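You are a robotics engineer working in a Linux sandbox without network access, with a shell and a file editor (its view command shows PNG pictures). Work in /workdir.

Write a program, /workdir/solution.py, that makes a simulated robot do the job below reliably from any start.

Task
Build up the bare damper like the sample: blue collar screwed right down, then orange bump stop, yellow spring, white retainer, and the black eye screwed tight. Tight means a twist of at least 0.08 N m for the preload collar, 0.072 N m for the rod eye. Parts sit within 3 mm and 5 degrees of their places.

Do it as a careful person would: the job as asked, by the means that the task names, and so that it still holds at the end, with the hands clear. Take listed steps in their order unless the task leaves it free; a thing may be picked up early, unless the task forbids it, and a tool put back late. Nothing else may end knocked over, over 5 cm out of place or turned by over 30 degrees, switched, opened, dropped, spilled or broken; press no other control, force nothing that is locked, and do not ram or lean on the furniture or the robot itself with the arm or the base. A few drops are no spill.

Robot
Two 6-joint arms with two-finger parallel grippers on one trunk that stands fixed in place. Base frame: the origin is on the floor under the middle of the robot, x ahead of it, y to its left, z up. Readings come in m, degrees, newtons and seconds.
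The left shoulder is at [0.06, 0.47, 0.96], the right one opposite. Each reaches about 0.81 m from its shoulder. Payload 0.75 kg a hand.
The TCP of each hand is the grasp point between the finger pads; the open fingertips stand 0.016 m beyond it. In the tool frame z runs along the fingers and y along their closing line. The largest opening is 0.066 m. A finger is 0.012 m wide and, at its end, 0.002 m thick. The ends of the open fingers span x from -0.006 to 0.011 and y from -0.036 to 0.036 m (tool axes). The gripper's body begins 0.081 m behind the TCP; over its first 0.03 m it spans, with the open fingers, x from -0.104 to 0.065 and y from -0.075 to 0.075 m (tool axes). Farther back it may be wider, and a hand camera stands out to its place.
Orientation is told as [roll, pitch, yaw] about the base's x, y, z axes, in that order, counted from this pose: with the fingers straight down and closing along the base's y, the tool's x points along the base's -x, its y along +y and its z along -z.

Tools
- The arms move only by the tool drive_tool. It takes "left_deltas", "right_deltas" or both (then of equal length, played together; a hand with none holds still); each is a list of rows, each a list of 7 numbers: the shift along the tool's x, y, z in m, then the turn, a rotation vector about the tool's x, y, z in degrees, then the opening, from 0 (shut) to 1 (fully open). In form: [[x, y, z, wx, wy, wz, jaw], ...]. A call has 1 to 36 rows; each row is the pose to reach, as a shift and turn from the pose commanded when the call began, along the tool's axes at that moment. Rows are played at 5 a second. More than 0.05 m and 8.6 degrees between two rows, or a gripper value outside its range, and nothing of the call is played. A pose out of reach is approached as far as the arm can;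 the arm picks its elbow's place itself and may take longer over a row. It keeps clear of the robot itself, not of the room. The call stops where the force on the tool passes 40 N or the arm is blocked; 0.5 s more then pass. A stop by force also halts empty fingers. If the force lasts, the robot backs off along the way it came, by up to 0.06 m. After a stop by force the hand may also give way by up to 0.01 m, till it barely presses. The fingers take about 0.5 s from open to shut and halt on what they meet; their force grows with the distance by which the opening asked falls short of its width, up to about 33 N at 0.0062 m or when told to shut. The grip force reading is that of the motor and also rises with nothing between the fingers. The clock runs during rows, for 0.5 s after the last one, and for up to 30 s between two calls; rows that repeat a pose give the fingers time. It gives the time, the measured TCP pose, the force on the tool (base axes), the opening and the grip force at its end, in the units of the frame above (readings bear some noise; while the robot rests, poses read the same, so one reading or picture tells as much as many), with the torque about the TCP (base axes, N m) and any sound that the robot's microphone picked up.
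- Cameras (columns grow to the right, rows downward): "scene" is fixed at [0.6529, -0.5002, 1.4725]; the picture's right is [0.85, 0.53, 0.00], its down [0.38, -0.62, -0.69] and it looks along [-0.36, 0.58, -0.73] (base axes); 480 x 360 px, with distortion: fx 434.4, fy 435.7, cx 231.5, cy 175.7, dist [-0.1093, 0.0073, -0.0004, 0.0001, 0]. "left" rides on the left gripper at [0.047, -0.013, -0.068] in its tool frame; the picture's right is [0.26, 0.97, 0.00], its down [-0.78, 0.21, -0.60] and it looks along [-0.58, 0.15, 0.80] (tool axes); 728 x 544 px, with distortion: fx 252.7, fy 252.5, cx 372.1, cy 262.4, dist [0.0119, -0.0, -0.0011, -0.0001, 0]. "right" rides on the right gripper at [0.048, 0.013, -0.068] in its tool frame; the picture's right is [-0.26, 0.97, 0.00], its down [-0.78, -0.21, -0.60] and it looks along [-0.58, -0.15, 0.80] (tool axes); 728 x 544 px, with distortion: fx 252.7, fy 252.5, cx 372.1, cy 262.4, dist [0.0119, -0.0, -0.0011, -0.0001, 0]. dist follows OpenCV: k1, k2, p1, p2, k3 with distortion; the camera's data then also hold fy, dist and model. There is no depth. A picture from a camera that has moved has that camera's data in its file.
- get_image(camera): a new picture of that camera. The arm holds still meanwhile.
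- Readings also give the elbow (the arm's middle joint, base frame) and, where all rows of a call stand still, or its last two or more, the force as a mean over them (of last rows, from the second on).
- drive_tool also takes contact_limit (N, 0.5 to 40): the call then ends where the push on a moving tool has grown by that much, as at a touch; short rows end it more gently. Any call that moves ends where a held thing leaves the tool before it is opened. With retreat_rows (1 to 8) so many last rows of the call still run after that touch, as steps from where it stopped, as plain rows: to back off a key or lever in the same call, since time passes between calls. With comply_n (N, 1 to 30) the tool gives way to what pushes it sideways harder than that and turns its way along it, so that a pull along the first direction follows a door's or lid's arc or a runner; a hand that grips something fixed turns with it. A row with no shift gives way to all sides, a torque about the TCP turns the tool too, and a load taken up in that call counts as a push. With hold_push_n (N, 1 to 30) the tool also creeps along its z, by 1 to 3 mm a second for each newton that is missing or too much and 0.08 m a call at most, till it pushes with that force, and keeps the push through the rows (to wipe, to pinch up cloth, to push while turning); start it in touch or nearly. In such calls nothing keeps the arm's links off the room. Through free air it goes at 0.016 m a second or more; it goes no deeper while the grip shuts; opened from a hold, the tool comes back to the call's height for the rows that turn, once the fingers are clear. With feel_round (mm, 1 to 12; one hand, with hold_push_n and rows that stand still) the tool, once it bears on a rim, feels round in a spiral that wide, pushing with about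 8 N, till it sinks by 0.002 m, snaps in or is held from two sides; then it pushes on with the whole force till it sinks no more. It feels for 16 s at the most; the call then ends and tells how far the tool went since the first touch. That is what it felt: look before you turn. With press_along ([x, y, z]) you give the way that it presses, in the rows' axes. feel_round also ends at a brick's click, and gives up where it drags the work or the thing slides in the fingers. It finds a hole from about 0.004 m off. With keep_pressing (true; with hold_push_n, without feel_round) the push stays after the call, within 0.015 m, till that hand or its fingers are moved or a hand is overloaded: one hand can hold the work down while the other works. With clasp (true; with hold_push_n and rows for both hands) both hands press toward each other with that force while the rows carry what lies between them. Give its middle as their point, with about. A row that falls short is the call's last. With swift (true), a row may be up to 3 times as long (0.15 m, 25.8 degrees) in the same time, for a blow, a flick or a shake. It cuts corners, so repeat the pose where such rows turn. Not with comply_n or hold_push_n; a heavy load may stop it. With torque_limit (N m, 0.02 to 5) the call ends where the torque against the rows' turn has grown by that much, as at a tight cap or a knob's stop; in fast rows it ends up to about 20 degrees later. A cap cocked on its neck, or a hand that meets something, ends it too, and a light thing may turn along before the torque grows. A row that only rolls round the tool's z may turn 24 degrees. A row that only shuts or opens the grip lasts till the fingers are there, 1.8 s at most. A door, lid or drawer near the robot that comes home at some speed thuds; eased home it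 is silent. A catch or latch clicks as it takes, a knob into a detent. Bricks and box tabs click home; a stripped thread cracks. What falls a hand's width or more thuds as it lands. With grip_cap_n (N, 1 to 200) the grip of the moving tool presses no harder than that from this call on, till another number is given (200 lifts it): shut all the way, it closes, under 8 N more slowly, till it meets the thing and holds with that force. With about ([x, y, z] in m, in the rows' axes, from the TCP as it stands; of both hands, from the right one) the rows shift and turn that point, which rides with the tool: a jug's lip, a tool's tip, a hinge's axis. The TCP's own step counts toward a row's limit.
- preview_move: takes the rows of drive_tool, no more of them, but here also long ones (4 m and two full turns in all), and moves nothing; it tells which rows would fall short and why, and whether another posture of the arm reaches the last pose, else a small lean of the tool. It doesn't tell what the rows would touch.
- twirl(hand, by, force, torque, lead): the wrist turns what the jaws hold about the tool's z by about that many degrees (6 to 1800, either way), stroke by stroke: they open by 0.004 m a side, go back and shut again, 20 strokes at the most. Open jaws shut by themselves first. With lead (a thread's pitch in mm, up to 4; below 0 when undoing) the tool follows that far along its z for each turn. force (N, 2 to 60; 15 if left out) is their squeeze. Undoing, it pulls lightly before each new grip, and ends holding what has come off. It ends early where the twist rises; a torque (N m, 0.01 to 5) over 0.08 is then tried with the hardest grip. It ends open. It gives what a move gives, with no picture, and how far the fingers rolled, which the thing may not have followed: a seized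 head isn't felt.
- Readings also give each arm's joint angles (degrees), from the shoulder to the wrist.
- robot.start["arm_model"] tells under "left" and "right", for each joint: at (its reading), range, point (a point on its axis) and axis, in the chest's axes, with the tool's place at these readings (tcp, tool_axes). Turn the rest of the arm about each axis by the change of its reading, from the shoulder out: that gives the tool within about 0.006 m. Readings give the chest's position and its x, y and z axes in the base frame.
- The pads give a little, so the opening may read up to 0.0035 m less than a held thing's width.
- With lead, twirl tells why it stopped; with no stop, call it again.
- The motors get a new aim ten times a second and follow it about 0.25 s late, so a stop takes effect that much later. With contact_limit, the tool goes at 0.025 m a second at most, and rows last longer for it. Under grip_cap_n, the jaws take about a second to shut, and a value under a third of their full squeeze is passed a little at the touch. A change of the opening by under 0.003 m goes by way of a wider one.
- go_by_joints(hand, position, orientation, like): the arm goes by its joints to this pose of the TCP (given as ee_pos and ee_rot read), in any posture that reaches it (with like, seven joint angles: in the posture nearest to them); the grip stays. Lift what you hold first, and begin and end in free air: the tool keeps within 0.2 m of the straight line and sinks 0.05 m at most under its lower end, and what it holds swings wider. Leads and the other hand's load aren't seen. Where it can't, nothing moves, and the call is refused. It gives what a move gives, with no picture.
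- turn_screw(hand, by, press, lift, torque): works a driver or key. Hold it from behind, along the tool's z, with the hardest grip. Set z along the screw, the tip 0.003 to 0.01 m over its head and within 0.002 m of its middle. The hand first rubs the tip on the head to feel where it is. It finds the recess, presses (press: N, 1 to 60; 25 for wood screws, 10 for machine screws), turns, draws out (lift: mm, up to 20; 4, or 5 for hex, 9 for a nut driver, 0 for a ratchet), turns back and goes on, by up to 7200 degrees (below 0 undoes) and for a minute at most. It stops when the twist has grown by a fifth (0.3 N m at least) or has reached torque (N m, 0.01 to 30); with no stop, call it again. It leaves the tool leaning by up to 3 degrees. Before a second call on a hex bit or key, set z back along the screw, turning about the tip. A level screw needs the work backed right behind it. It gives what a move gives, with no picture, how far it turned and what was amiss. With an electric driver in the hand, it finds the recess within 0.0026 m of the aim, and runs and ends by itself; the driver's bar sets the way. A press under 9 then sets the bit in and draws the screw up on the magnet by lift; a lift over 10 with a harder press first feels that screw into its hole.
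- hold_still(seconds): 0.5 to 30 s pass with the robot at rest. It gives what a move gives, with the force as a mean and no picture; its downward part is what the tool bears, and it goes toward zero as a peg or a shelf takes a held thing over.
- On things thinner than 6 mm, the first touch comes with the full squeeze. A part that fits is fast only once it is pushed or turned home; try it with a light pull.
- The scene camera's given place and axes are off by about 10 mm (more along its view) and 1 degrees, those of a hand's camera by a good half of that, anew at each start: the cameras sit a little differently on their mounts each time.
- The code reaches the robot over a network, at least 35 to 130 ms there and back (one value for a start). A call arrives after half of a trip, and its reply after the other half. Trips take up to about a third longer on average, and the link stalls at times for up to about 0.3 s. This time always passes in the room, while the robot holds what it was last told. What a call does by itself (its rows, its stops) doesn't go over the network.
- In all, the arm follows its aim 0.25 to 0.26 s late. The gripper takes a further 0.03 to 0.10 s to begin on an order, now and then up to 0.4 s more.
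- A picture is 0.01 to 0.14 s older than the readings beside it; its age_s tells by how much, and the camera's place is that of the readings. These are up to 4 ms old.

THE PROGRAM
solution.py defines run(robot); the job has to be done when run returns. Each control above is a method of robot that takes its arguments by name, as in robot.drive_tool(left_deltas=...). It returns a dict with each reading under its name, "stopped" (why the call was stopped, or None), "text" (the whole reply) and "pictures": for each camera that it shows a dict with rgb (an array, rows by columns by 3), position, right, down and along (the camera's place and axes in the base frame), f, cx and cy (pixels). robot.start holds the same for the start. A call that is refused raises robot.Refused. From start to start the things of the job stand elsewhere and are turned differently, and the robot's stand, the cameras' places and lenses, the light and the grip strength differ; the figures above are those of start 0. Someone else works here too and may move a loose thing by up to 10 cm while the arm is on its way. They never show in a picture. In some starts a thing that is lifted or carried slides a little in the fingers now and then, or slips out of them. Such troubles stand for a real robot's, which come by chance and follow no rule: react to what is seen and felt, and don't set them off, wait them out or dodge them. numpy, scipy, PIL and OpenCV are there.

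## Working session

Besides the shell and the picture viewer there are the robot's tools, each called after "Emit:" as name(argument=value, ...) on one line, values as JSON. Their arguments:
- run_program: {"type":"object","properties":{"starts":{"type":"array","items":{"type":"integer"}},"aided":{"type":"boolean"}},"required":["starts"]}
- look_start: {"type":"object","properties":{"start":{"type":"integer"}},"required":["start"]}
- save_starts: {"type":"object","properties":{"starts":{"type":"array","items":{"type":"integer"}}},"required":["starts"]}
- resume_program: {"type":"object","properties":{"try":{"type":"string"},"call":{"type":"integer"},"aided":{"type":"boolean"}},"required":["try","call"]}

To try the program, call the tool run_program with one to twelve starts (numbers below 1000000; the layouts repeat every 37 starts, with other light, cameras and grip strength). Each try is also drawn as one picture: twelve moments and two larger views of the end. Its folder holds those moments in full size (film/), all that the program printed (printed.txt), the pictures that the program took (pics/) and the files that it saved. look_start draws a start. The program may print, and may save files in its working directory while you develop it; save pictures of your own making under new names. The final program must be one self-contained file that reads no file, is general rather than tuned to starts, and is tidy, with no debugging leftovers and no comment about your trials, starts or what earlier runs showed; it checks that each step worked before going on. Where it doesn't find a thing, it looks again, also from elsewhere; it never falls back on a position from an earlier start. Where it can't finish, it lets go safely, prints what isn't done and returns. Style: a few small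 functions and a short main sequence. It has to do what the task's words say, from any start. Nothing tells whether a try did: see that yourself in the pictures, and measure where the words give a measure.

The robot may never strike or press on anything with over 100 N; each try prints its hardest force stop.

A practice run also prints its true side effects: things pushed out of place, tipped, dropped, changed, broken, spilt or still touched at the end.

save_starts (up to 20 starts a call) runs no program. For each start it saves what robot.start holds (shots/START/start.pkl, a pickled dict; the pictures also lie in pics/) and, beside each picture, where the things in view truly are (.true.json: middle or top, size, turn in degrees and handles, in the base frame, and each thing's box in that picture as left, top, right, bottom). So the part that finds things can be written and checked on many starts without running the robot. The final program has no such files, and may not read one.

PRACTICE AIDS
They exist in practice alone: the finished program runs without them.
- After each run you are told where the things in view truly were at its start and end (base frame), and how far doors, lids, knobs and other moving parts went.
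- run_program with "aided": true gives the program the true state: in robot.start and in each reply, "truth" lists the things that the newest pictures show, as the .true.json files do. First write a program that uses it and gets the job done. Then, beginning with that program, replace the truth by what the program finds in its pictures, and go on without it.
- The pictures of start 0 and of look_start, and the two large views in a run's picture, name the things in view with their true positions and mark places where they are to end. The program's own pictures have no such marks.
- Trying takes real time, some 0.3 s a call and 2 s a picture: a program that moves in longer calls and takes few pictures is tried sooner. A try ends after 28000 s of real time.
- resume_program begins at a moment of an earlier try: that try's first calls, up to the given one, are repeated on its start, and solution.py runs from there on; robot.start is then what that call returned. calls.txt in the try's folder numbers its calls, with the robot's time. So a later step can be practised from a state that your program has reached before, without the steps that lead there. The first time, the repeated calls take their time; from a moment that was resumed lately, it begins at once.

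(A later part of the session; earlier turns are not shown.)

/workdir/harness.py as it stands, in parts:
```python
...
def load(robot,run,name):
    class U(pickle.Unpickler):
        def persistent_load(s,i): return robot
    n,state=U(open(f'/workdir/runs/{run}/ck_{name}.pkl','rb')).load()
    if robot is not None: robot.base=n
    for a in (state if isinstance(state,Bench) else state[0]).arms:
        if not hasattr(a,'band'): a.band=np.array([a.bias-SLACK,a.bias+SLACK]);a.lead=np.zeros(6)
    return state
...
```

```bash
cd /workdir; grep -E "sway" runs/026_*/dbg.txt | cut -c1-120
```

```text
runs/026_start10/dbg.txt:  free sway 8.6
runs/026_start10/dbg.txt:  sway 1.1 124.7 T[ 435 -140  881] y104 t2
runs/026_start10/dbg.txt:  free sway 9.0
runs/026_start10/dbg.txt:  sway 0.9 123.2 T[ 435 -141  878] y-101 t0
runs/026_start10/dbg.txt:  free sway 9.4
runs/026_start10/dbg.txt:  sway 0.2 127.9 T[ 435 -140  893] y86 t0
runs/026_start13/dbg.txt:  free sway 10.7
runs/026_start13/dbg.txt:  sway 0.9 123.2 T[477  -4 880] y48 t1
runs/026_start13/dbg.txt:  free sway 12.4
runs/026_start13/dbg.txt:  sway 0.4 126.6 T[477  -4 882] y160 t1
runs/026_start13/dbg.txt:  free sway 13.2
runs/026_start13/dbg.txt:  sway 0.7 128.0 T[478  -4 894] y-84 t0
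runs/026_start14/dbg.txt:  free sway 10.8
runs/026_start14/dbg.txt:  sway 0.8 125.3 T[435 -40 882] y-114 t1
runs/026_start14/dbg.txt:  free sway 11.8
runs/026_start14/dbg.txt:  sway 0.6 124.1 T[435 -40 878] y9 t0
runs/026_start14/dbg.txt:  free sway 10.7
runs/026_start14/dbg.txt:  sway 0.1 127.7 T[435 -40 893] y33 t0
runs/026_start2/dbg.txt:  free sway 14.4
runs/026_start2/dbg.txt:  free sway 13.3
runs/026_start2/dbg.txt:  sway 0.6 125.0 T[485  10 881] y-42 t1
runs/026_start2/dbg.txt:  free sway 14.6
runs/026_start30/dbg.txt:  free sway 13.1
runs/026_start30/dbg.txt:  sway 1.1 127.1 T[435  10 883] y94 t0
runs/026_start30/dbg.txt:  free sway 11.7
runs/026_start30/dbg.txt:  sway 1.4 120.8 T[435  10 876] y61 t0
runs/026_start30/dbg.txt:  free sway 12.4
runs/026_start30/dbg.txt:  sway 0.2 127.7 T[435  10 893] y-126 t0
runs/026_start33/dbg.txt:  free sway 9.2
runs/026_start33/dbg.txt:  sway 1.2 124.6 T[ 435 -140  880] y-142 t0
runs/026_start33/dbg.txt:  free sway 9.5
runs/026_start33/dbg.txt:  sway 1.0 122.5 T[ 435 -140  877] y-156 t4
runs/026_start33/dbg.txt:  free sway 9.0
runs/026_start33/dbg.txt:  sway 0.3 128.8 T[ 435 -140  893] y-171 t0
runs/026_start4/dbg.txt:  free sway 11.1
runs/026_start4/dbg.txt:  sway 0.9 127.4 T[436 -90 884] y78 t1
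runs/026_start4/dbg.txt:  free sway 9.6
runs/026_start4/dbg.txt:  sway 0.7 124.6 T[435 -90 880] y180 t0
runs/026_start4/dbg.txt:  free sway 9.1
runs/026_start4/dbg.txt:  sway 0.1 127.2 T[435 -90 893] y-7 t0
runs/026_start6/dbg.txt:  free sway 9.9
runs/026_start6/dbg.txt:  sway 1.1 124.6 T[ 485 -141  880] y-133 t0
runs/026_start6/dbg.txt:  free sway 11.1
runs/026_start6/dbg.txt:  sway 1.1 124.6 T[ 485 -140  878] y126 t0
runs/026_start6/dbg.txt:  free sway 12.0
runs/026_start6/dbg.txt:  sway 0.5 128.7 T[ 485 -140  894] y173 t0
```

```bash
cd /workdir; for s in 6 10; do echo "== $s"; cut -c1-150 runs/026_start$s/dbg.txt | grep -vE "stroke|sway|peck" | sed -n '/yellow spring plan/,$p' | head -70; done; echo; echo == 14;  cut -c1-150 runs/026_start14/dbg.txt | sed -n '/rod eye plan/,$p' | grep -v stroke| head -20; echo == 30;  cut -c1-150 runs/026_start30/dbg.txt | sed -n '/bump stop plan/,/spring plan/p' | head -40
```

```text
== 6
yellow spring plan 0.0 right 25 50 [-37. 113.]
  place [1.] E[-1.4  0.1  0.1] t0/0
  place [1.   0.99] E[-1.3  0.  -0.1] t0/0
  place [1.   0.99 0.89] E[-1.4 -0.2  0.4] t0/0
  grip [-0.8  0.  -0.2  8.3 -0.3 -0.6] 0.0284
  in hand 0.5 [-0.3 -0.3 -0.2] E[-1.5  0.6  0.2] t1/1
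  in hand -16.0 [ 1.4  1.3 -1.4] E[-2.4  0.7  1.4] t3/0
The yellow spring: it slid in the fingers.
!! call 233 yellow spring: it slid in the fingers hand z0.8308 T[464   4 787] y109 t0
  stock yellow spring 0.86 E[-3.  2.  0.] t0/0
  stock white retainer 0.99 E[-1.   2.   0.5] t0/0
  stock black rod eye 0.79 E[-1.  2.  0.] t0/0
yellow spring plan 0.0 right 25 50 [-37. 113.]
  place [1.] E[-1.6  0.8  0.3] t0/0
  place [0.99 0.99] E[-1.5  0.7  0.2] t0/0
  place [0.99 0.99 0.87] E[-1.6  0.6  0.3] t0/0
  grip [-0.7  1.1  1.   2.9 -8.  11.1] 0.0285
  in hand 0.0 [ 0.1 -0.5 -0.1] E[-1.8  0.7 -0.1] t2/2
  in hand -17.0 [-0.1  0.1 -2.7] E[-1.4  1.5 -1.1] t3/1
The yellow spring: it slid in the fingers.
!! call 296 yellow spring: it slid in the fingers hand z0.8276 T[460   2 787] y109 t0
  stock yellow spring 0.86 E[-1.  0.  0.] t0/0
  stock white retainer 1.0 E[-2.   0.   0.5] t0/0
  stock black rod eye 0.83 E[-2.  3.  0.] t0/0
yellow spring plan 0.0 right 25 50 [-37. 113.]
  place [1.] E[-0.7  0.1  0.1] t0/0
  place [1.   0.99] E[-0.8  0.   0.2] t0/0
  place [0.99 0.98 0.86] E[-0.7  0.  -0. ] t0/0
  grip [ 0.2 -0.3 -1.2  1.8 -3.6  7. ] 0.0281
  in hand 0.5 [-0.4  0.4  0.8] E[-1.6  1.2  0.1] t1/0
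  in hand 0.5 [ 0.1 -0.3 -0.3] E[-1.6  1.3  2.3] t1/0
  in hand -0.5 [ 1.   0.1 -1. ] E[-1.8  0.9  1.6] t0/0
  in hand 1.0 [-0.6  0.   0.5] E[-1.4  0.5  1.1] t0/0
  down [ 0.1  0.5 46.2] T[ 486 -139  833] y98 t0
  seen 0.8 T[ 486 -139  833] y98 t0
white retainer plan 0.33 right 25 0 [-37. 113.]
  place [1.] E[-1.7  0.6  2.9] t0/0
  place [1. 1.] E[-1.3  0.5  2. ] t0/0
  place [1. 1. 1.] E[-1.3  0.5  1.9] t0/0
  grip [  0.2  -0.    1.    3.6 -11.8   0.3] 0.0304
  in hand 0.3 [-0.6 -0.7  0.4] E[-1.6  0.7  1.4] t0/0
  in hand -0.2 [-1.3  0.8  1.4] E[-2.3  1.7  1.5] t0/0
  down [ -0.2   0.1 115.8] T[ 485 -140  870] y127 t1
  twist [  0.   -0.3 115.5] [-12.9, -7.3, 3.3] T[ 485 -140  870] y157 t1 T[ 485 -139  833] y127 t0
  twist [  0.    0.4 115.3] [-9.5, -10.0, 2.3] T[ 485 -140  870] y97 t1 T[ 486 -140  833] y98 t0
  seen -0.3 T[ 485 -140  869] y97 t0
black rod eye plan 0.33 right 25 67 [-37. 113.]
  place [0.92] E[-0.1  1.   1.2] t0/0
  place [0.92 0.87] E[-0.2  0.9  1.4] t0/0
  place [0.93 0.87 0.88] E[-0.   1.   1.1] t0/0
  grip [  0.1   1.    0.2  17.5 -17.7   5.5] 0.0129
  in hand 0.0 [0.1 0.2 0.1] E[-0.3  1.3  0.4] t1/0
  in hand 0.0 [ 0.1 -0.4 -0.2] E[-1.   1.8  1.5] t1/0
  down [ -0.1   0.5 130. ] T[ 485 -140  895] y172 t0
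  seen 0.8 T[ 485 -140  889] y71 t0
The damper is built up.
== 10
yellow spring plan 0.33 right 25 21 [-33. 117.]
  place [1.] E[-3.4  5.7 -0.6] t0/0
  place [1.   0.89] E[-3.3  5.7 -0.9] t0/0
  place [1.   0.89 0.85] E[-3.2  5.7 -1. ] t0/0
  grip [-0.7  0.3 -2.   0.6 -2.4  3.2] 0.0287
  in hand 4.0 [-0.1  0.5  1.3] E[-3.6  5.4  2. ] t0/0
The yellow spring: it slid in the fingers.
!! call 190 yellow spring: it slid in the fingers hand z0.8128 T[402 -53 787] y-101 t0
  stock yellow spring 0.58 E[2. 2. 0.] t0/0
  stock white retainer 1.0 E[1.  5.  0.5] t0/0
  stock black rod eye 0.7 E[1. 4. 0.] t0/0
yellow spring plan 0.33 right 25 21 [-33. 117.]
  place [1.] E[-2.5  4.8 -0.8] t0/0
  place [1.  0.9] E[-1.1  5.3 -2.2] t0/0
  place [1.   0.9  0.84] E[-1.3  5.3 -1.9] t0/0
  grip [-0.4 -0.   0.4  4.7 -2.7  4. ] 0.0287
  in hand -18.5 [-0.8  0.3  0.3] E[-1.2  5.9 -1.5] t0/0
The yellow spring: it slid in the fingers.
!! call 247 yellow spring: it slid in the fingers hand z0.8312 T[402 -54 787] y-101 t0
  stock yellow spring 0.66 E[1. 3. 0.] t0/0
  stock white retainer 0.79 E[2.  5.  0.5] t0/0
  stock black rod eye 0.65 E[2. 4. 0.] t0/0
yellow spring plan 0.33 right 25 21 [-33. 117.]
  place [0.99] E[-2.5  5.6 -1. ] t0/0
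  place [0.99 0.88] E[-2.   5.8 -1.4] t0/0
  place [0.99 0.88 0.84] E[-1.5  6.  -1.8] t0/0
  grip [ 0.2 -0.6 -0.5  0.4 -3.3  2.4] 0.0287
  in hand 1.0 [-1.   0.5 -0.5] E[-1.2  5.6 -2. ] t0/0
  in hand 0.0 [ 0.1 -0.4 -1.2] E[-0.5  6.4 -1.2] t1/1
  in hand -0.5 [ 0.2  0.3 -0.1] E[-0.2  6.  -1.3] t0/0
  in hand 0.0 [-0.  -0.3 -0.1] E[-0.7  6.5 -1.6] t0/0
  down [-0.9  0.8 46.8] T[ 434 -140  835] y-79 t1
  seen -1.8 T[ 434 -140  833] y-79 t0
white retainer plan 1.13 right 25 -17 [-33. 117.]
  place [1.] E[1.5 5.6 0.5] t0/0
  place [0.   0.02] E[ 39.6 -23.8   1. ] t0/0
The white retainer: it is not where it was.
!! call 334 white retainer: it is not where it was hand z0.7991 T[ 308 -288  754] y-152 t0
  stock white retainer 0.95 E[1.  2.  0.5] t0/0
  stock black rod eye 0.48 E[1. 4. 0.] t0/0
white retainer plan 0.5 right 25 -9 [-33. 117.]
  place [1.] E[0.9 4.1 1.3] t0/0
  place [1. 1.] E[1.4 4.2 0.3] t0/0
  place [1. 1. 1.] E[ 1.7  4.2 -0.2] t0/0
  grip [ -0.7  -1.    0.2   7.2 -12.6   4.7] 0.0314
  in hand 0.3 [-0.2  1.  -0.7] E[ 1.6  4.8 -1.2] t0/0
  in hand -0.2 [ 0.3 -0.7 -0.4] E[-1.1  5.4 -0.8] t0/0
  down [ -0.1   0.6 118.7] T[ 435 -140  874] y-102 t1
  twist [ -0.4   1.7 116.7] [-9.2, -7.1, 3.5] T[ 435 -140  873] y-76 t4 T[ 435 -140  833] y-73 t0
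  twist [  1.1   0.3 113.9] [-4.8, -8.4, 2.4] T[ 435 -140  870] y-136 t2 T[ 435 -140  833] y-73 t0
  twist [ -0.3   2.3 113.5] [-7.7, -5.7, 3.2] T[ 435 -140  870] y-78 t0 T[ 434 -140  833] y-62 t0
  seen -1.3 T[ 435 -140  869] y-77 t0
The black rod eye: it was not found.
!! call 406 black rod eye: it was not found hand z0.9342 T[ 363 -271  765] y126 t0
  stock black rod eye 0.77 E[1. 5. 0.] t0/0
black rod eye plan 0.82 right 25 79 [-33. 117.]
  place [0.96] E[0.7 4.1 0.5] t0/0
  place [0.96 0.82] E[ 0.8  4.3 -0.2] t0/0
  place [0.96 0.82 0.74] E[ 0.8  4.3 -0.3] t0/0
  grip [ -0.1   0.9   0.6  13.  -14.5  -5.4] 0.013
  in hand 0.5 [ 0.1 -0.4 -0. ] E[ 0.9  4.6 -1.2] t2/2
  in hand 0.5 [-0.2  0.4 -0. ] E[-1.1  5.6 -0.5] t1/1
  down [ -0.4   0.3 127.8] T[ 435 -140  893] y89 t1
  seen -0.8 T[ 435 -140  889] y41 t0
The damper is built up.

== 14
black rod eye plan 1.17 right 25 162 [-26. 124.]
  place [0.57] E[4.7 1.3 0.6] t0/0
  place [0.57 0.49] E[5.  1.3 0.9] t0/0
The black rod eye: it is not where it was.
!! call 244 black rod eye: it is not where it was hand z0.7943 T[ 286 -112  765] y158 t0
  stock black rod eye 0.86 E[4. 2. 0.] t0/0
black rod eye plan 1.33 right 25 177 [-26. 124.]
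  place [0.65] E[4.9 1.5 0.7] t0/0
  place [0.65 0.62] E[5.  1.4 0.9] t0/0
  place [0.65 0.61 0.59] E[5.  1.3 0.9] t0/0
  grip [ 0.5  0.2  1.   5.2 -7.6 -0.1] 0.0136
  in hand 0.0 [0.6 0.2 0.2] E[ 6.3  3.4 -0.5] t1/2
  free sway 10.7
  in hand 1.5 [-0.7 -0.3 -0.4] E[3.7 3.1 0.2] t1/1
  peck [0. 0.] [  0.3  -0.1 138.4] [ -0.5   0.3 130.7]
  sway 0.1 127.7 T[435 -40 893] y33 t0
  down [ -0.7   0.4 127.6] T[435 -40 893] y33 t0
  seen 0.0 T[435 -40 889] y-18 t0
The damper is built up.
== 30
orange bump stop plan 0.12 right 25 63 [-13. 117.]
  place [1.] E[-1.8  0.7 -0.2] t0/0
  place [1. 1.] E[-1.6  1.1 -0.9] t0/0
  place [1. 1. 1.] E[-1.6  1.  -0.8] t0/0
  grip [-0.  -0.7  0.2  3.  -2.2 -0.8] 0.0147
  in hand 0.6 [-0.3 -0.1  0.4] E[-2.   1.1 -0.6] t0/0
  free sway 13.1
  in hand -0.4 [ 0.2 -0.4 -0.1] E[-2.9  0.4 -0.7] t0/0
  peck [0. 0.] [  0.6  -0.1 137.6] [  0.1  -0.1 133.3]
  peck [0. 0.] [  0.6  -0.1 137.6] [  0.2  -0.2 133.1]
  peck [0. 0.] [  0.6  -0.1 137.6] [  0.1  -0.3 132.9]
  peck [-1.  0.] [ -0.3   0.2 137.5] [ -0.4   0.2 132.8]
  peck [-1.  0.] [ -0.3   0.2 137.5] [ -0.6   0.2 128.4]
  sway 1.1 127.1 T[435  10 883] y94 t0
The orange bump stop: the hand met something.
!! call 191 orange bump stop: the hand met something hand z0.8857 T[435  10 874] y95 t1
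  stock orange bump stop 0.27 E[123.  91. -88.] t0/0
  stock yellow spring 0.76 E[0. 0. 0.] t0/0
  stock white retainer 1.0 E[-2.   1.   0.5] t0/0
  stock black rod eye 0.87 E[-1.  1.  0.] t0/0
orange bump stop plan 0.0 left 25 None [-126.   24.]
  down [-0.5 -0.4 88.5] T[435  10 844] y94 t0
  seen -0.8 T[435  10 844] y94 t0
yellow spring plan 0.12 left 25 -50 [-116.   14.]
```

```bash
cd /workdir; cat t_log.py t_v.py; python t_log.py 026_start2 176 200 | cut -c1-220;  python t_log.py 026_start2 345 386 | cut -c1-220
```

```text
import sys,logs,numpy as np
L=logs.pickle.load(open(f'runs/{sys.argv[1]}/log.pkl','rb'))
a=int(sys.argv[2]) if len(sys.argv)>2 else 0
b=int(sys.argv[3]) if len(sys.argv)>3 else 10**9
n=0
for name,kw,r in L[1:]:
    if name=='note': continue
    n+=1
    if n<a or n>b or name=='get_image': continue
    if 'refused' in r: print(n,name,r);continue
    h='left' if 'left_deltas' in kw or kw.get('hand')=='left' else 'right'
    rows=kw.get(h+'_deltas',[[0]*7])
    print(n,h[0],len(rows),np.round(np.array(rows[-1])*[1000,1000,1000,1,1,1,66],1),'|',r['time'],np.round(r[h+'_ee_pos'],4),r[h+'_joint angles'],'F',r[h+'_ft_force'],'M',r[h+'_moment'],r[h+'_grip_width'],r[h+'_gripper_force'],r['stopped'] or '',{k:v for k,v in kw.items() if 'deltas' not in k} or '')
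import sys
from off import *
b,vs=views_of(sys.argv[1])
ns=list(map(int,sys.argv[2:]))
print([v.n for v in vs])
ims=[cv2.resize(v.rgb[150:430,200:520],None,fx=1.5,fy=1.5,interpolation=cv2.INTER_CUBIC) for v in vs if v.n in ns]
from PIL import Image
if ims: Image.fromarray(np.hstack(ims)).save('/tmp/v.png')
176 r 8 [  37.9 -159.     8.5    6.3    1.5   13.3    0. ] | 348.2 [0.479 0.011 0.952] [48.7, 43.8, 0.0, 46.8, 1.0, 63.3, -1.6] F [-9.7, -11.0, -1.8] M [-0.03, 0.09, -0.01] 0.0149 24.3  
177 r 5 [15.6  0.2 25.6  0.3  0.8 -0.3  0. ] | 349.8 [0.48  0.011 0.927] [48.6, 44.3, 0.0, 50.7, 0.8, 59.1, -1.6] F [3.6, 4.4, 5.5] M [-0.18, 0.23, -0.03] 0.0149 24.3  
178 r 6 [ 3.9  0.4  7.3  0.1 -0.  -0.1  0. ] | 351.6 [0.48  0.01  0.918] [48.6, 44.5, 0.0, 52.1, 0.8, 57.6, -1.6] F [1.1, 1.5, 3.3] M [-0.13, 0.22, -0.02] 0.0149 24.0  
179 r 3 [-0.1  7.8 -0.  -0.3 -0.  -0.6  0. ] | 352.8 [0.474 0.015 0.916] [49.5, 44.7, 0.0, 52.1, 0.2, 57.6, -1.3] F [-5.7, -7.4, 1.0] M [0.05, -0.13, 0.01] 0.0149 23.6  
180 r 3 [  0.4 -15.5  -0.1   0.6   0.    1.3   0. ] | 354.0 [0.484 0.005 0.915] [48.1, 44.7, 0.0, 52.1, 0.3, 57.8, -1.7] F [-10.0, -11.2, -0.8] M [0.13, -0.15, -0.02] 0.0149 24.2  
181 r 5 [ -8.2   8.4 -14.   -0.6  -1.6  -0.4   0. ] | 355.6 [0.48  0.01  0.916] [48.5, 44.7, 0.0, 52.1, 0.9, 57.6, -1.6] F [0.7, 1.1, -0.9] M [-0.02, -0.05, 0.0] 0.0149 24.1  
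183 r 3 [-1.5  0.3 11.1 -0.  -0.  -0.   0. ] | 356.9 [0.484 0.014 0.92 ] [48.6, 45.3, 0.0, 50.5, 0.9, 57.5, -1.6] F [-9.3, -11.2, -0.9] M [-0.02, -0.03, 0.02] 0.0149 23.7  
184 r 3 [11.9  0.4  8.  -0.   1.9 -0.   0. ] | 358.1 [0.48  0.011 0.908] [48.6, 45.4, 0.0, 52.2, 0.9, 56.8, -1.6] F [4.8, 5.5, 3.3] M [-0.1, 0.12, -0.01] 0.0149 24.4  
185 r 3 [-11.3  -3.9 -24.4   0.2  -2.2   0.3   0. ] | 359.3 [0.481 0.009 0.911] [48.5, 45.0, 0.0, 52.4, 1.1, 57.1, -1.7] F [10.3, 11.0, -1.0] M [0.18, -0.07, -0.03] 0.0149 23.6  
186 r 3 [-0.   3.1  0.  -0.1  0.  -0.2  0. ] | 360.5 [0.48  0.009 0.911] [48.5, 45.0, 0.0, 52.5, 1.0, 57.2, -1.7] F [12.5, 13.4, -0.8] M [0.07, 0.06, 0.01] 0.0149 24.1  
187 r 3 [-8.8  0.4 -6.3 -0.  -1.4 -0.   0. ] | 361.6 [0.48  0.01  0.915] [48.6, 44.6, 0.0, 52.4, 0.9, 56.9, -1.6] F [-0.9, -1.5, -5.1] M [-0.07, 0.07, 0.01] 0.0149 24.2  
188 r 3 [22.8  0.1 27.8 -0.   3.7  0.   0. ] | 362.8 [0.48  0.011 0.915] [48.7, 44.7, 0.0, 52.4, 0.6, 57.2, -1.5] F [-0.4, -0.9, 2.4] M [0.08, -0.11, 0.04] 0.0149 23.8  
189 r 4 [ 1.5 -0.   7.6 -0.   0.4  0.   0. ] | 364.3 [0.48  0.011 0.906] [48.7, 45.5, 0.0, 52.4, 0.6, 56.8, -1.5] F [-1.2, -2.9, 3.0] M [-0.14, 0.08, -0.01] 0.0149 24.2  
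190 r 4 [ 1.5 -0.   2.6 -0.   0.3  0.   0. ] | 365.7 [0.48  0.011 0.905] [48.7, 45.6, 0.0, 52.4, 0.7, 56.8, -1.5] F [-8.1, -10.3, 0.6] M [0.11, -0.24, 0.02] 0.0149 23.3  
191 r 4 [ 1.5 -0.   2.6 -0.   0.3  0.   0. ] | 367.1 [0.48  0.011 0.905] [48.7, 45.7, 0.0, 52.3, 0.6, 56.8, -1.5] F [-7.9, -9.5, 2.6] M [0.19, -0.1, -0.01] 0.0149 24.5  
192 r 7 [-14.4  -0.9 -37.6   0.4  -2.5  -0.5   0. ] | 369.0 [0.48  0.01  0.904] [48.8, 45.7, 0.0, 52.4, 0.2, 56.9, -1.5] F [27.1, 30.1, -6.5] M [0.08, 0.03, -0.04] 0.0149 24.1  
193 r 3 [ 2.1  0.   0.9 -0.   0.3 -0.   0. ] | 370.0 [0.48  0.01  0.904] [48.8, 45.6, 0.0, 52.6, 0.0, 56.6, -1.5] F [2.4, 3.4, 1.5] M [-0.1, 0.17, 0.02] 0.0149 23.5 stopped in row 3 (right hand): the force on the tool pa
194 r 3 [-27.8   0.3 -57.3   0.3  -1.6  -0.    0. ] | 371.2 [0.48  0.01  0.945] [48.8, 45.3, 0.0, 45.3, 0.0, 64.9, -1.6] F [-0.7, -2.0, -6.3] M [0.16, -0.07, 0.03] 0.0149 24.3  
195 r 8 [ 18.2 158.9  18.3  -6.7   1.5 -12.2   0. ] | 373.4 [0.353 0.105 0.948] [63.0, 46.9, 0.0, 41.9, -0.2, 65.7, -0.9] F [-10.2, -19.8, -5.0] M [0.19, -0.03, 0.02] 0.0149 24.1  
196 r 11 [ 69.7  -1.6 135.8  -0.    0.7   0.2   0. ] | 376.2 [0.355 0.105 0.801] [62.9, 54.7, 0.0, 55.5, -0.3, 44.5, -0.9] F [1.1, 2.5, 3.8] M [-0.22, 0.07, -0.02] 0.0149 24.1  
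197 r 7 [ 8.   0.1 18.6 -0.2 -0.3  0.   0. ] | 378.2 [0.355 0.105 0.78 ] [62.8, 56.6, 0.0, 56.0, -0.1, 41.7, -1.0] F [0.5, 2.6, 3.8] M [-0.22, 0.04, -0.01] 0.0149 24.4  
198 r 8 [-2.5 -0.   5.7 -0.1 -0.9 -0.   0. ] | 380.4 [0.356 0.106 0.772] [62.8, 57.5, 0.0, 55.9, 0.1, 40.6, -1.2] F [-5.1, -9.2, 3.8] M [-0.2, 0.04, 0.0] 0.0149 23.9  
199 r 2 [ 0.  0.  0. -0. -0.  0. 30.] | 381.6 [0.355 0.106 0.771] [62.8, 57.7, 0.0, 55.8, 0.3, 40.6, -1.3] F [-8.1, -16.2, 3.2] M [0.14, -0.16, 0.0] 0.0299 0.1  
200 r 18 [ -92.     0.9 -188.3   -0.1   -2.6   -0.3   30. ] | 385.8 [0.355 0.106 0.953] [62.7, 46.7, 0.0, 41.4, 0.6, 65.7, -1.7] F [-1.6, -1.9, -6.6] M [0.18, -0.12, 0.03] 0.0299 0.1  
345 r 3 [ 9.2 -3.9 22.6  0.1  1.7  0.3  0. ] | 619.8 [0.481 0.012 0.913] [48.8, 45.5, 0.0, 51.0, 0.0, 58.0, -0.9] F [-9.4, -11.3, -0.3] M [-0.13, 0.22, -0.05] 0.0307 24.1  
346 r 3 [ 8.7  0.2  6.  -0.   1.4 -0.   0. ] | 621.0 [0.481 0.01  0.909] [48.7, 45.8, 0.0, 51.2, -0.1, 57.9, -1.0] F [2.5, 3.5, 3.0] M [0.04, -0.08, -0.06] 0.0307 24.3  
347 r 3 [-12.4   3.4 -23.2  -0.1  -2.3  -0.3   0. ] | 622.2 [0.48  0.01  0.908] [48.8, 45.7, 0.0, 51.4, 0.0, 58.0, -1.0] F [12.2, 13.2, -0.5] M [0.01, -0.1, 0.01] 0.0307 23.6  
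348 r 3 [-8.7 -0.2 -7.7  0.  -1.4  0.   0. ] | 623.4 [0.481 0.012 0.914] [48.8, 45.4, 0.0, 51.1, 0.1, 57.8, -1.0] F [8.3, 8.7, -2.8] M [-0.12, 0.24, 0.01] 0.0307 23.5  
349 r 3 [ 8.1 -4.   5.5  0.1  1.3  0.3  0. ] | 624.6 [0.48 0.01 0.91] [48.8, 45.4, 0.0, 51.7, 0.1, 57.8, -1.1] F [14.1, 16.8, 0.5] M [-0.02, 0.06, -0.06] 0.0307 23.2  
350 r 3 [-6.3 -0.1 -4.5  0.  -1.   0.   0. ] | 625.8 [0.482 0.011 0.916] [48.7, 45.3, 0.0, 50.9, -0.1, 58.2, -0.8] F [-3.0, -4.4, -5.2] M [0.2, -0.15, 0.01] 0.0307 23.7  
351 r 4 [20.2  0.4 32.8 -0.1  3.4 -0.   0. ] | 627.1 [0.482 0.011 0.907] [48.7, 46.2, 0.0, 50.8, 0.0, 58.0, -0.8] F [-6.7, -6.5, 4.5] M [-0.12, 0.09, -0.05] 0.0307 23.9  
352 r 4 [ 1.5  0.   2.6 -0.   0.3 -0.   0. ] | 628.6 [0.483 0.012 0.907] [48.7, 46.4, 0.0, 50.3, 0.0, 58.2, -0.8] F [-11.8, -12.7, 2.3] M [0.14, -0.19, -0.04] 0.0307 24.2  
353 r 4 [ 1.5  0.   2.6 -0.   0.3 -0.   0. ] | 630.0 [0.483 0.012 0.907] [48.7, 46.5, 0.0, 50.3, 0.0, 58.0, -0.8] F [1.0, 1.4, 9.6] M [-0.27, 0.18, -0.04] 0.0307 23.9  
354 r 6 [-17.7   0.3 -39.5  -0.3  -3.7  -0.3   0. ] | 631.8 [0.482 0.011 0.915] [48.7, 45.6, 0.0, 50.6, 0.2, 58.3, -1.4] F [14.0, 17.3, -0.4] M [0.15, -0.17, 0.0] 0.0307 23.9  
355 r 3 [ 0.4  3.9  0.4 -0.2  0.1 -0.3  0. ] | 632.9 [0.48  0.011 0.914] [48.8, 45.4, 0.0, 50.9, 0.2, 58.4, -1.3] F [15.2, 16.2, 0.0] M [0.05, 0.0, -0.01] 0.0307 24.2  
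356 r 3 [ 0.6 -3.6  0.3  0.1  0.1  0.3  0. ] | 634.1 [0.48  0.011 0.914] [48.8, 45.4, 0.0, 51.0, 0.2, 58.3, -1.3] F [13.5, 16.5, 0.5] M [-0.08, 0.03, -0.07] 0.0307 23.3  
357 r 3 [ 0.5 -0.3  0.4  0.   0.1  0.   0. ] | 635.3 [0.481 0.01  0.913] [48.7, 45.3, 0.0, 51.3, 0.2, 58.3, -1.4] F [14.1, 17.0, 0.2] M [-0.18, 0.1, -0.02] 0.0307 24.1  
358 r 4 [17.2  0.3 32.6 -0.1  3.   0.   0. ] | 636.7 [0.482 0.011 0.907] [48.7, 45.9, 0.0, 51.3, 0.3, 57.6, -1.5] F [3.0, 2.7, 6.6] M [-0.17, 0.07, -0.01] 0.0307 24.2  
359 r 4 [ 1.5  0.   2.6 -0.   0.3  0.   0. ] | 638.2 [0.482 0.011 0.907] [48.7, 45.9, 0.0, 51.3, 0.4, 57.6, -1.5] F [-8.3, -8.1, 3.6] M [0.11, -0.12, -0.01] 0.0307 23.9  
360 r 4 [ 1.5  0.   2.6 -0.   0.3  0.   0. ] | 639.6 [0.482 0.011 0.907] [48.6, 46.0, 0.0, 51.3, 0.4, 57.6, -1.5] F [-2.5, -3.5, 9.0] M [-0.19, 0.19, 0.0] 0.0307 23.8  
361 r 6 [-17.4   0.1 -43.9   0.7  -3.3  -0.3   0. ] | 641.4 [0.48  0.007 0.915] [48.7, 44.7, 0.0, 52.0, -0.1, 58.5, -1.4] F [8.3, 7.4, -3.3] M [0.18, -0.14, 0.03] 0.0307 24.3  
363 r 3 [ 7.4  1.4 28.6 -0.1  1.6 -0.1  0. ] | 642.7 [0.482 0.01  0.911] [48.8, 45.9, 0.0, 50.6, -0.6, 58.5, -1.2] F [-12.5, -14.2, -1.8] M [-0.1, 0.11, 0.04] 0.0304 23.5  
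364 r 3 [-0.5  1.2 -0.4 -0.  -0.1 -0.1  0. ] | 643.9 [0.483 0.012 0.912] [48.9, 46.1, 0.0, 50.0, -0.6, 58.5, -1.2] F [-12.9, -15.5, -3.6] M [0.16, -0.16, -0.01] 0.0304 23.7  
365 r 3 [ 8.   0.8  5.5 -0.1  1.3 -0.1  0. ] | 645.1 [0.481 0.012 0.909] [49.0, 46.2, 0.0, 50.4, -0.6, 58.6, -1.1] F [6.7, 6.7, 8.4] M [-0.15, 0.22, -0.01] 0.0304 23.5  
366 r 3 [-7.7 -3.6 -5.6  0.2 -1.3  0.3  0. ] | 646.3 [0.482 0.012 0.911] [48.9, 46.2, 0.0, 50.2, -0.4, 58.5, -1.2] F [-1.6, -2.5, 1.2] M [-0.1, 0.23, -0.03] 0.0304 23.7  
367 r 3 [ 7.7 -0.1  5.3 -0.   1.2  0.   0. ] | 647.5 [0.481 0.011 0.909] [48.8, 46.0, 0.0, 50.8, -0.4, 58.4, -1.1] F [-8.5, -10.3, 1.8] M [0.24, -0.12, 0.03] 0.0304 23.6  
368 r 3 [-5.8  2.3 -4.1 -0.1 -0.9 -0.2  0. ] | 648.7 [0.481 0.011 0.91 ] [48.8, 46.0, 0.0, 50.7, -0.3, 58.4, -1.1] F [-13.3, -14.4, -2.3] M [0.09, -0.18, -0.02] 0.0304 23.1  
369 r 4 [ 7.7  0.3  9.3 -0.   1.3 -0.   0. ] | 650.1 [0.482 0.011 0.909] [48.9, 46.1, 0.0, 50.6, -0.6, 58.2, -1.0] F [0.2, -0.8, 7.7] M [-0.08, 0.1, 0.0] 0.0304 23.5  
370 r 4 [ 1.5  0.1  2.6 -0.   0.3 -0.   0. ] | 651.5 [0.483 0.011 0.909] [48.9, 46.1, 0.0, 50.6, -0.6, 58.0, -1.0] F [4.0, 3.2, 10.8] M [-0.25, 0.21, 0.04] 0.0304 23.5  
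371 r 4 [ 1.5  0.1  2.6 -0.   0.3 -0.   0. ] | 652.8 [0.483 0.012 0.909] [48.9, 46.1, 0.0, 50.6, -0.6, 58.0, -1.0] F [-8.0, -10.8, 6.3] M [0.23, -0.09, 0.03] 0.0304 23.8  
372 r 6 [-20.4  -2.8 -45.5  -0.6  -4.5   0.4   0. ] | 654.6 [0.48  0.009 0.92 ] [48.7, 44.4, 0.0, 51.9, 0.3, 57.9, -1.4] F [14.0, 16.2, -0.2] M [-0.07, 0.02, -0.02] 0.0304 23.6  
373 r 3 [12.4  0.2 28.8 -0.1  2.3  0.   0. ] | 655.8 [0.481 0.01  0.912] [48.6, 45.2, 0.0, 51.7, 0.3, 57.7, -1.4] F [-10.5, -13.3, -0.7] M [-0.09, 0.0, -0.04] 0.0304 23.7  
374 r 3 [ 0.7  2.9  1.8 -0.1  0.1 -0.2  0. ] | 657.0 [0.481 0.011 0.912] [48.6, 45.3, 0.0, 51.7, 0.5, 57.5, -1.7] F [-5.5, -6.3, 1.2] M [-0.26, 0.12, 0.01] 0.0304 23.1  
375 r 4 [10.2  0.2 12.  -0.   1.7  0.   0. ] | 658.4 [0.481 0.011 0.909] [48.7, 45.6, 0.0, 51.6, 0.4, 57.4, -1.7] F [-10.2, -11.3, 4.7] M [0.25, -0.17, 0.01] 0.0304 23.9  
376 r 4 [ 1.5  0.   2.6 -0.   0.3  0.   0. ] | 659.8 [0.481 0.011 0.909] [48.7, 45.7, 0.0, 51.4, 0.4, 57.6, -1.7] F [-9.4, -12.0, 8.4] M [0.13, -0.05, 0.01] 0.0304 24.0  
377 r 4 [ 1.5  0.   2.6 -0.   0.3  0.   0. ] | 661.2 [0.482 0.011 0.909] [48.7, 45.8, 0.0, 51.4, 0.4, 57.4, -1.6] F [-8.7, -9.9, 8.4] M [0.1, -0.26, 0.0] 0.0304 23.6  
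378 r 6 [-22.1  -2.9 -49.2   0.6  -4.3   0.8   0. ] | 663.0 [0.481 0.009 0.919] [48.7, 44.4, 0.0, 51.9, -0.1, 57.9, -0.7] F [13.9, 14.9, 0.1] M [0.18, -0.08, 0.01] 0.0304 23.3  
380 r 3 [13.7  2.5 30.6 -0.1  2.5 -0.2  0. ] | 664.3 [0.48  0.01  0.909] [48.9, 45.5, 0.0, 51.7, -0.1, 58.0, -0.5] F [-13.1, -15.0, -1.7] M [0.21, -0.12, 0.0] 0.0304 23.2  
381 r 3 [ -9.9  -3.3 -26.9   0.1  -2.1   0.3   0. ] | 665.5 [0.48  0.009 0.914] [48.8, 45.0, 0.0, 51.6, -0.1, 58.2, -0.6] F [13.6, 15.2, -1.2] M [0.19, -0.16, -0.03] 0.0304 23.8  
382 r 4 [17.7  0.3 33.9 -0.   3.2 -0.   0. ] | 666.9 [0.481 0.009 0.909] [48.7, 45.5, 0.0, 51.7, -0.1, 58.1, -0.7] F [-0.1, 0.3, 7.4] M [-0.22, 0.17, 0.02] 0.0304 23.6  
383 r 4 [ 1.5  0.   2.6 -0.   0.3 -0.   0. ] | 668.3 [0.481 0.009 0.909] [48.7, 45.5, 0.0, 51.7, -0.1, 58.0, -0.7] F [-6.5, -6.7, 4.4] M [-0.01, 0.01, 0.01] 0.0304 23.6  
384 r 4 [ 1.5  0.   2.6 -0.   0.3 -0.   0. ] | 669.7 [0.481 0.009 0.909] [48.7, 45.6, 0.0, 51.6, -0.1, 57.9, -0.7] F [-11.1, -11.4, 5.2] M [0.26, -0.2, -0.01] 0.0304 23.8  
385 r 6 [-28.8  -0.4 -49.9  -0.3  -5.4  -0.6   0. ] | 671.7 [0.483 0.011 0.923] [48.6, 45.0, 0.0, 50.4, 0.1, 58.6, -1.4] F [-1.1, -1.5, -0.3] M [0.05, 0.04, -0.03] 0.0 18.9 stopped in row 6 (right hand): the held thing l
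386 r 2 [ 0.  0.  0. -0.  0. -0. 16.] | 672.7 [0.484 0.011 0.924] [48.6, 45.0, 0.0, 50.2, 0.1, 58.6, -1.4] F [7.4, 7.7, 3.3] M [-0.24, 0.12, 0.04] 0.0161 0.1  
```

```bash
cd /workdir; cat > t_truth.py <<'E'
import sys,pickle,numpy as np
L=pickle.load(open(f'runs/{sys.argv[1]}/log.pkl','rb'))
a,b,nm=int(sys.argv[2]),int(sys.argv[3]),sys.argv[4]
n=0
for name,kw,r in L[1:]:
    if name=='note': continue
    n+=1
    if n<a or n>b: continue
    t=[t for t in r.get('truth',[]) if nm in t['name']]
    h='left' if 'left_deltas' in kw or kw.get('camera')=='left' else 'right'
    print(n,name,r.get(h+'_ee_pos'),[(x['centre'],x['yaw'],x['tilt'],x.get('foot_top_z')) for x in t])
E
python t_truth.py 026_start2 338 386 retainer; python t_v.py 026_start2 336 344 362 379
```

```text
338 drive_tool [0.4803, 0.0088, 0.9432] [([0.487, 0.01, 0.924], 19.0, 1, [0.919, 0.929])]
339 drive_tool [0.4802, 0.0104, 0.9226] [([0.487, 0.012, 0.903], 19.0, 1, [0.899, 0.908])]
340 drive_tool [0.481, 0.0107, 0.917] [([0.487, 0.012, 0.898], 19.0, 1, [0.893, 0.903])]
341 drive_tool [0.4748, 0.0152, 0.9166] [([0.481, 0.017, 0.898], 20.0, 1, [0.893, 0.902])]
342 drive_tool [0.4857, 0.0053, 0.9142] [([0.492, 0.007, 0.895], 18.0, 1, [0.89, 0.9])]
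343 drive_tool [0.4793, 0.0104, 0.9151] [([0.486, 0.012, 0.896], 19.0, 1, [0.891, 0.901])]
344 get_image None [([0.486, 0.012, 0.896], 19.0, 1, [0.891, 0.901])]
345 drive_tool [0.4815, 0.0116, 0.9135] [([0.488, 0.013, 0.894], 19.0, 1, [0.89, 0.899])]
346 drive_tool [0.4814, 0.0102, 0.9091] [([0.488, 0.012, 0.89], 19.0, 1, [0.885, 0.895])]
347 drive_tool [0.4804, 0.0103, 0.9082] [([0.487, 0.011, 0.889], 19.0, 1, [0.884, 0.894])]
348 drive_tool [0.4809, 0.012, 0.9143] [([0.487, 0.014, 0.895], 19.0, 1, [0.89, 0.9])]
349 drive_tool [0.4805, 0.01, 0.9105] [([0.487, 0.011, 0.891], 19.0, 1, [0.887, 0.896])]
350 drive_tool [0.4822, 0.0109, 0.9163] [([0.489, 0.013, 0.897], 19.0, 1, [0.892, 0.902])]
351 drive_tool [0.4824, 0.0112, 0.9075] [([0.488, 0.012, 0.888], 19.0, 1, [0.884, 0.893])]
352 drive_tool [0.4828, 0.0116, 0.9074] [([0.489, 0.013, 0.888], 19.0, 1, [0.884, 0.893])]
353 drive_tool [0.4832, 0.012, 0.9073] [([0.489, 0.013, 0.888], 19.0, 1, [0.884, 0.893])]
354 drive_tool [0.4822, 0.0112, 0.9147] [([0.489, 0.013, 0.896], 19.0, 1, [0.891, 0.9])]
355 drive_tool [0.4803, 0.0112, 0.9143] [([0.487, 0.013, 0.895], 19.0, 1, [0.89, 0.9])]
356 drive_tool [0.4805, 0.0106, 0.9138] [([0.487, 0.012, 0.895], 19.0, 1, [0.89, 0.9])]
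357 drive_tool [0.4807, 0.0097, 0.9132] [([0.487, 0.011, 0.894], 19.0, 1, [0.889, 0.899])]
358 drive_tool [0.4818, 0.0107, 0.9074] [([0.488, 0.012, 0.888], 19.0, 1, [0.884, 0.893])]
359 drive_tool [0.4818, 0.0107, 0.9074] [([0.488, 0.012, 0.888], 19.0, 1, [0.884, 0.893])]
360 drive_tool [0.482, 0.0109, 0.9073] [([0.488, 0.012, 0.888], 19.0, 1, [0.884, 0.893])]
361 drive_tool [0.48, 0.0067, 0.9152] [([0.486, 0.008, 0.896], 19.0, 2, [0.891, 0.901])]
362 get_image None [([0.486, 0.008, 0.896], 19.0, 2, [0.891, 0.901])]
363 drive_tool [0.4822, 0.0104, 0.9113] [([0.489, 0.012, 0.89], 18.0, 1, [0.886, 0.895])]
364 drive_tool [0.4833, 0.012, 0.9125] [([0.49, 0.013, 0.892], 18.0, 1, [0.887, 0.897])]
365 drive_tool [0.4808, 0.0116, 0.9091] [([0.487, 0.013, 0.888], 18.0, 1, [0.883, 0.893])]
366 drive_tool [0.482, 0.012, 0.9108] [([0.489, 0.014, 0.89], 18.0, 1, [0.885, 0.895])]
367 drive_tool [0.4814, 0.0105, 0.9091] [([0.488, 0.012, 0.888], 18.0, 1, [0.883, 0.893])]
368 drive_tool [0.4815, 0.0106, 0.9097] [([0.488, 0.012, 0.889], 18.0, 1, [0.884, 0.894])]
369 drive_tool [0.4824, 0.0112, 0.9092] [([0.489, 0.012, 0.888], 18.0, 1, [0.883, 0.893])]
370 drive_tool [0.4826, 0.0115, 0.9091] [([0.489, 0.013, 0.888], 18.0, 1, [0.883, 0.893])]
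371 drive_tool [0.4827, 0.0116, 0.9091] [([0.489, 0.013, 0.888], 18.0, 1, [0.883, 0.893])]
372 drive_tool [0.4804, 0.0092, 0.9197] [([0.487, 0.011, 0.899], 18.0, 0, [0.894, 0.903])]
373 drive_tool [0.481, 0.0096, 0.9121] [([0.487, 0.011, 0.891], 18.0, 1, [0.886, 0.896])]
374 drive_tool [0.4811, 0.0106, 0.912] [([0.487, 0.012, 0.891], 19.0, 1, [0.886, 0.896])]
375 drive_tool [0.4811, 0.0108, 0.9094] [([0.487, 0.012, 0.888], 19.0, 1, [0.884, 0.893])]
376 drive_tool [0.4812, 0.0109, 0.9093] [([0.487, 0.012, 0.888], 19.0, 1, [0.884, 0.893])]
377 drive_tool [0.4817, 0.0115, 0.9091] [([0.488, 0.013, 0.888], 19.0, 1, [0.884, 0.893])]
378 drive_tool [0.4809, 0.0086, 0.9194] [([0.487, 0.01, 0.898], 18.0, 1, [0.894, 0.903])]
379 get_image None [([0.487, 0.01, 0.898], 18.0, 1, [0.894, 0.903])]
380 drive_tool [0.4797, 0.01, 0.9092] [([0.486, 0.011, 0.888], 18.0, 1, [0.883, 0.893])]
381 drive_tool [0.4802, 0.0092, 0.9141] [([0.486, 0.01, 0.893], 18.0, 1, [0.888, 0.898])]
382 drive_tool [0.4806, 0.0085, 0.9093] [([0.487, 0.01, 0.888], 18.0, 1, [0.883, 0.894])]
383 drive_tool [0.4808, 0.0087, 0.9093] [([0.487, 0.01, 0.888], 18.0, 1, [0.883, 0.893])]
384 drive_tool [0.4812, 0.0087, 0.9089] [([0.488, 0.01, 0.888], 18.0, 1, [0.883, 0.893])]
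385 drive_tool [0.4832, 0.0107, 0.9227] [([0.602, 0.056, 0.754], -11.0, 180, [0.75, 0.759])]
386 drive_tool [0.4836, 0.0114, 0.924] [([0.602, 0.056, 0.754], -11.0, 180, [0.75, 0.759])]
[3, 5, 7, 9, 11, 13, 15, 17, 20, 22, 24, 26, 28, 30, 32, 34, 39, 41, 43, 56, 60, 62, 153, 158, 162, 164, 174, 182, 202, 204, 206, 208, 210, 212, 214, 216, 219, 221, 223, 225, 227, 229, 231, 233, 238, 240, 242, 255, 263, 287, 293, 295, 297, 301, 305, 307, 316, 320, 326, 329, 332, 336, 344, 362, 379, 389, 391, 393, 395, 397, 399, 401, 403, 406, 408, 410, 412, 414, 416, 418, 420, 423, 425, 427, 429, 431, 433, 435, 437, 440, 442, 444, 446, 448, 450, 452, 454, 457, 459, 461, 463, 465, 467, 469, 471, 474, 476, 478, 480, 482, 484, 486, 488, 491, 493, 495, 497, 499, 501, 503, 505, 508, 510, 512, 514, 516, 518, 520, 522, 525, 527, 529, 531, 533, 535, 537, 539, 542, 544, 546, 548, 550, 552, 554, 556, 559, 561, 563, 565, 567, 569, 571, 573, 576, 578, 580, 582, 584, 586, 588, 590]
```

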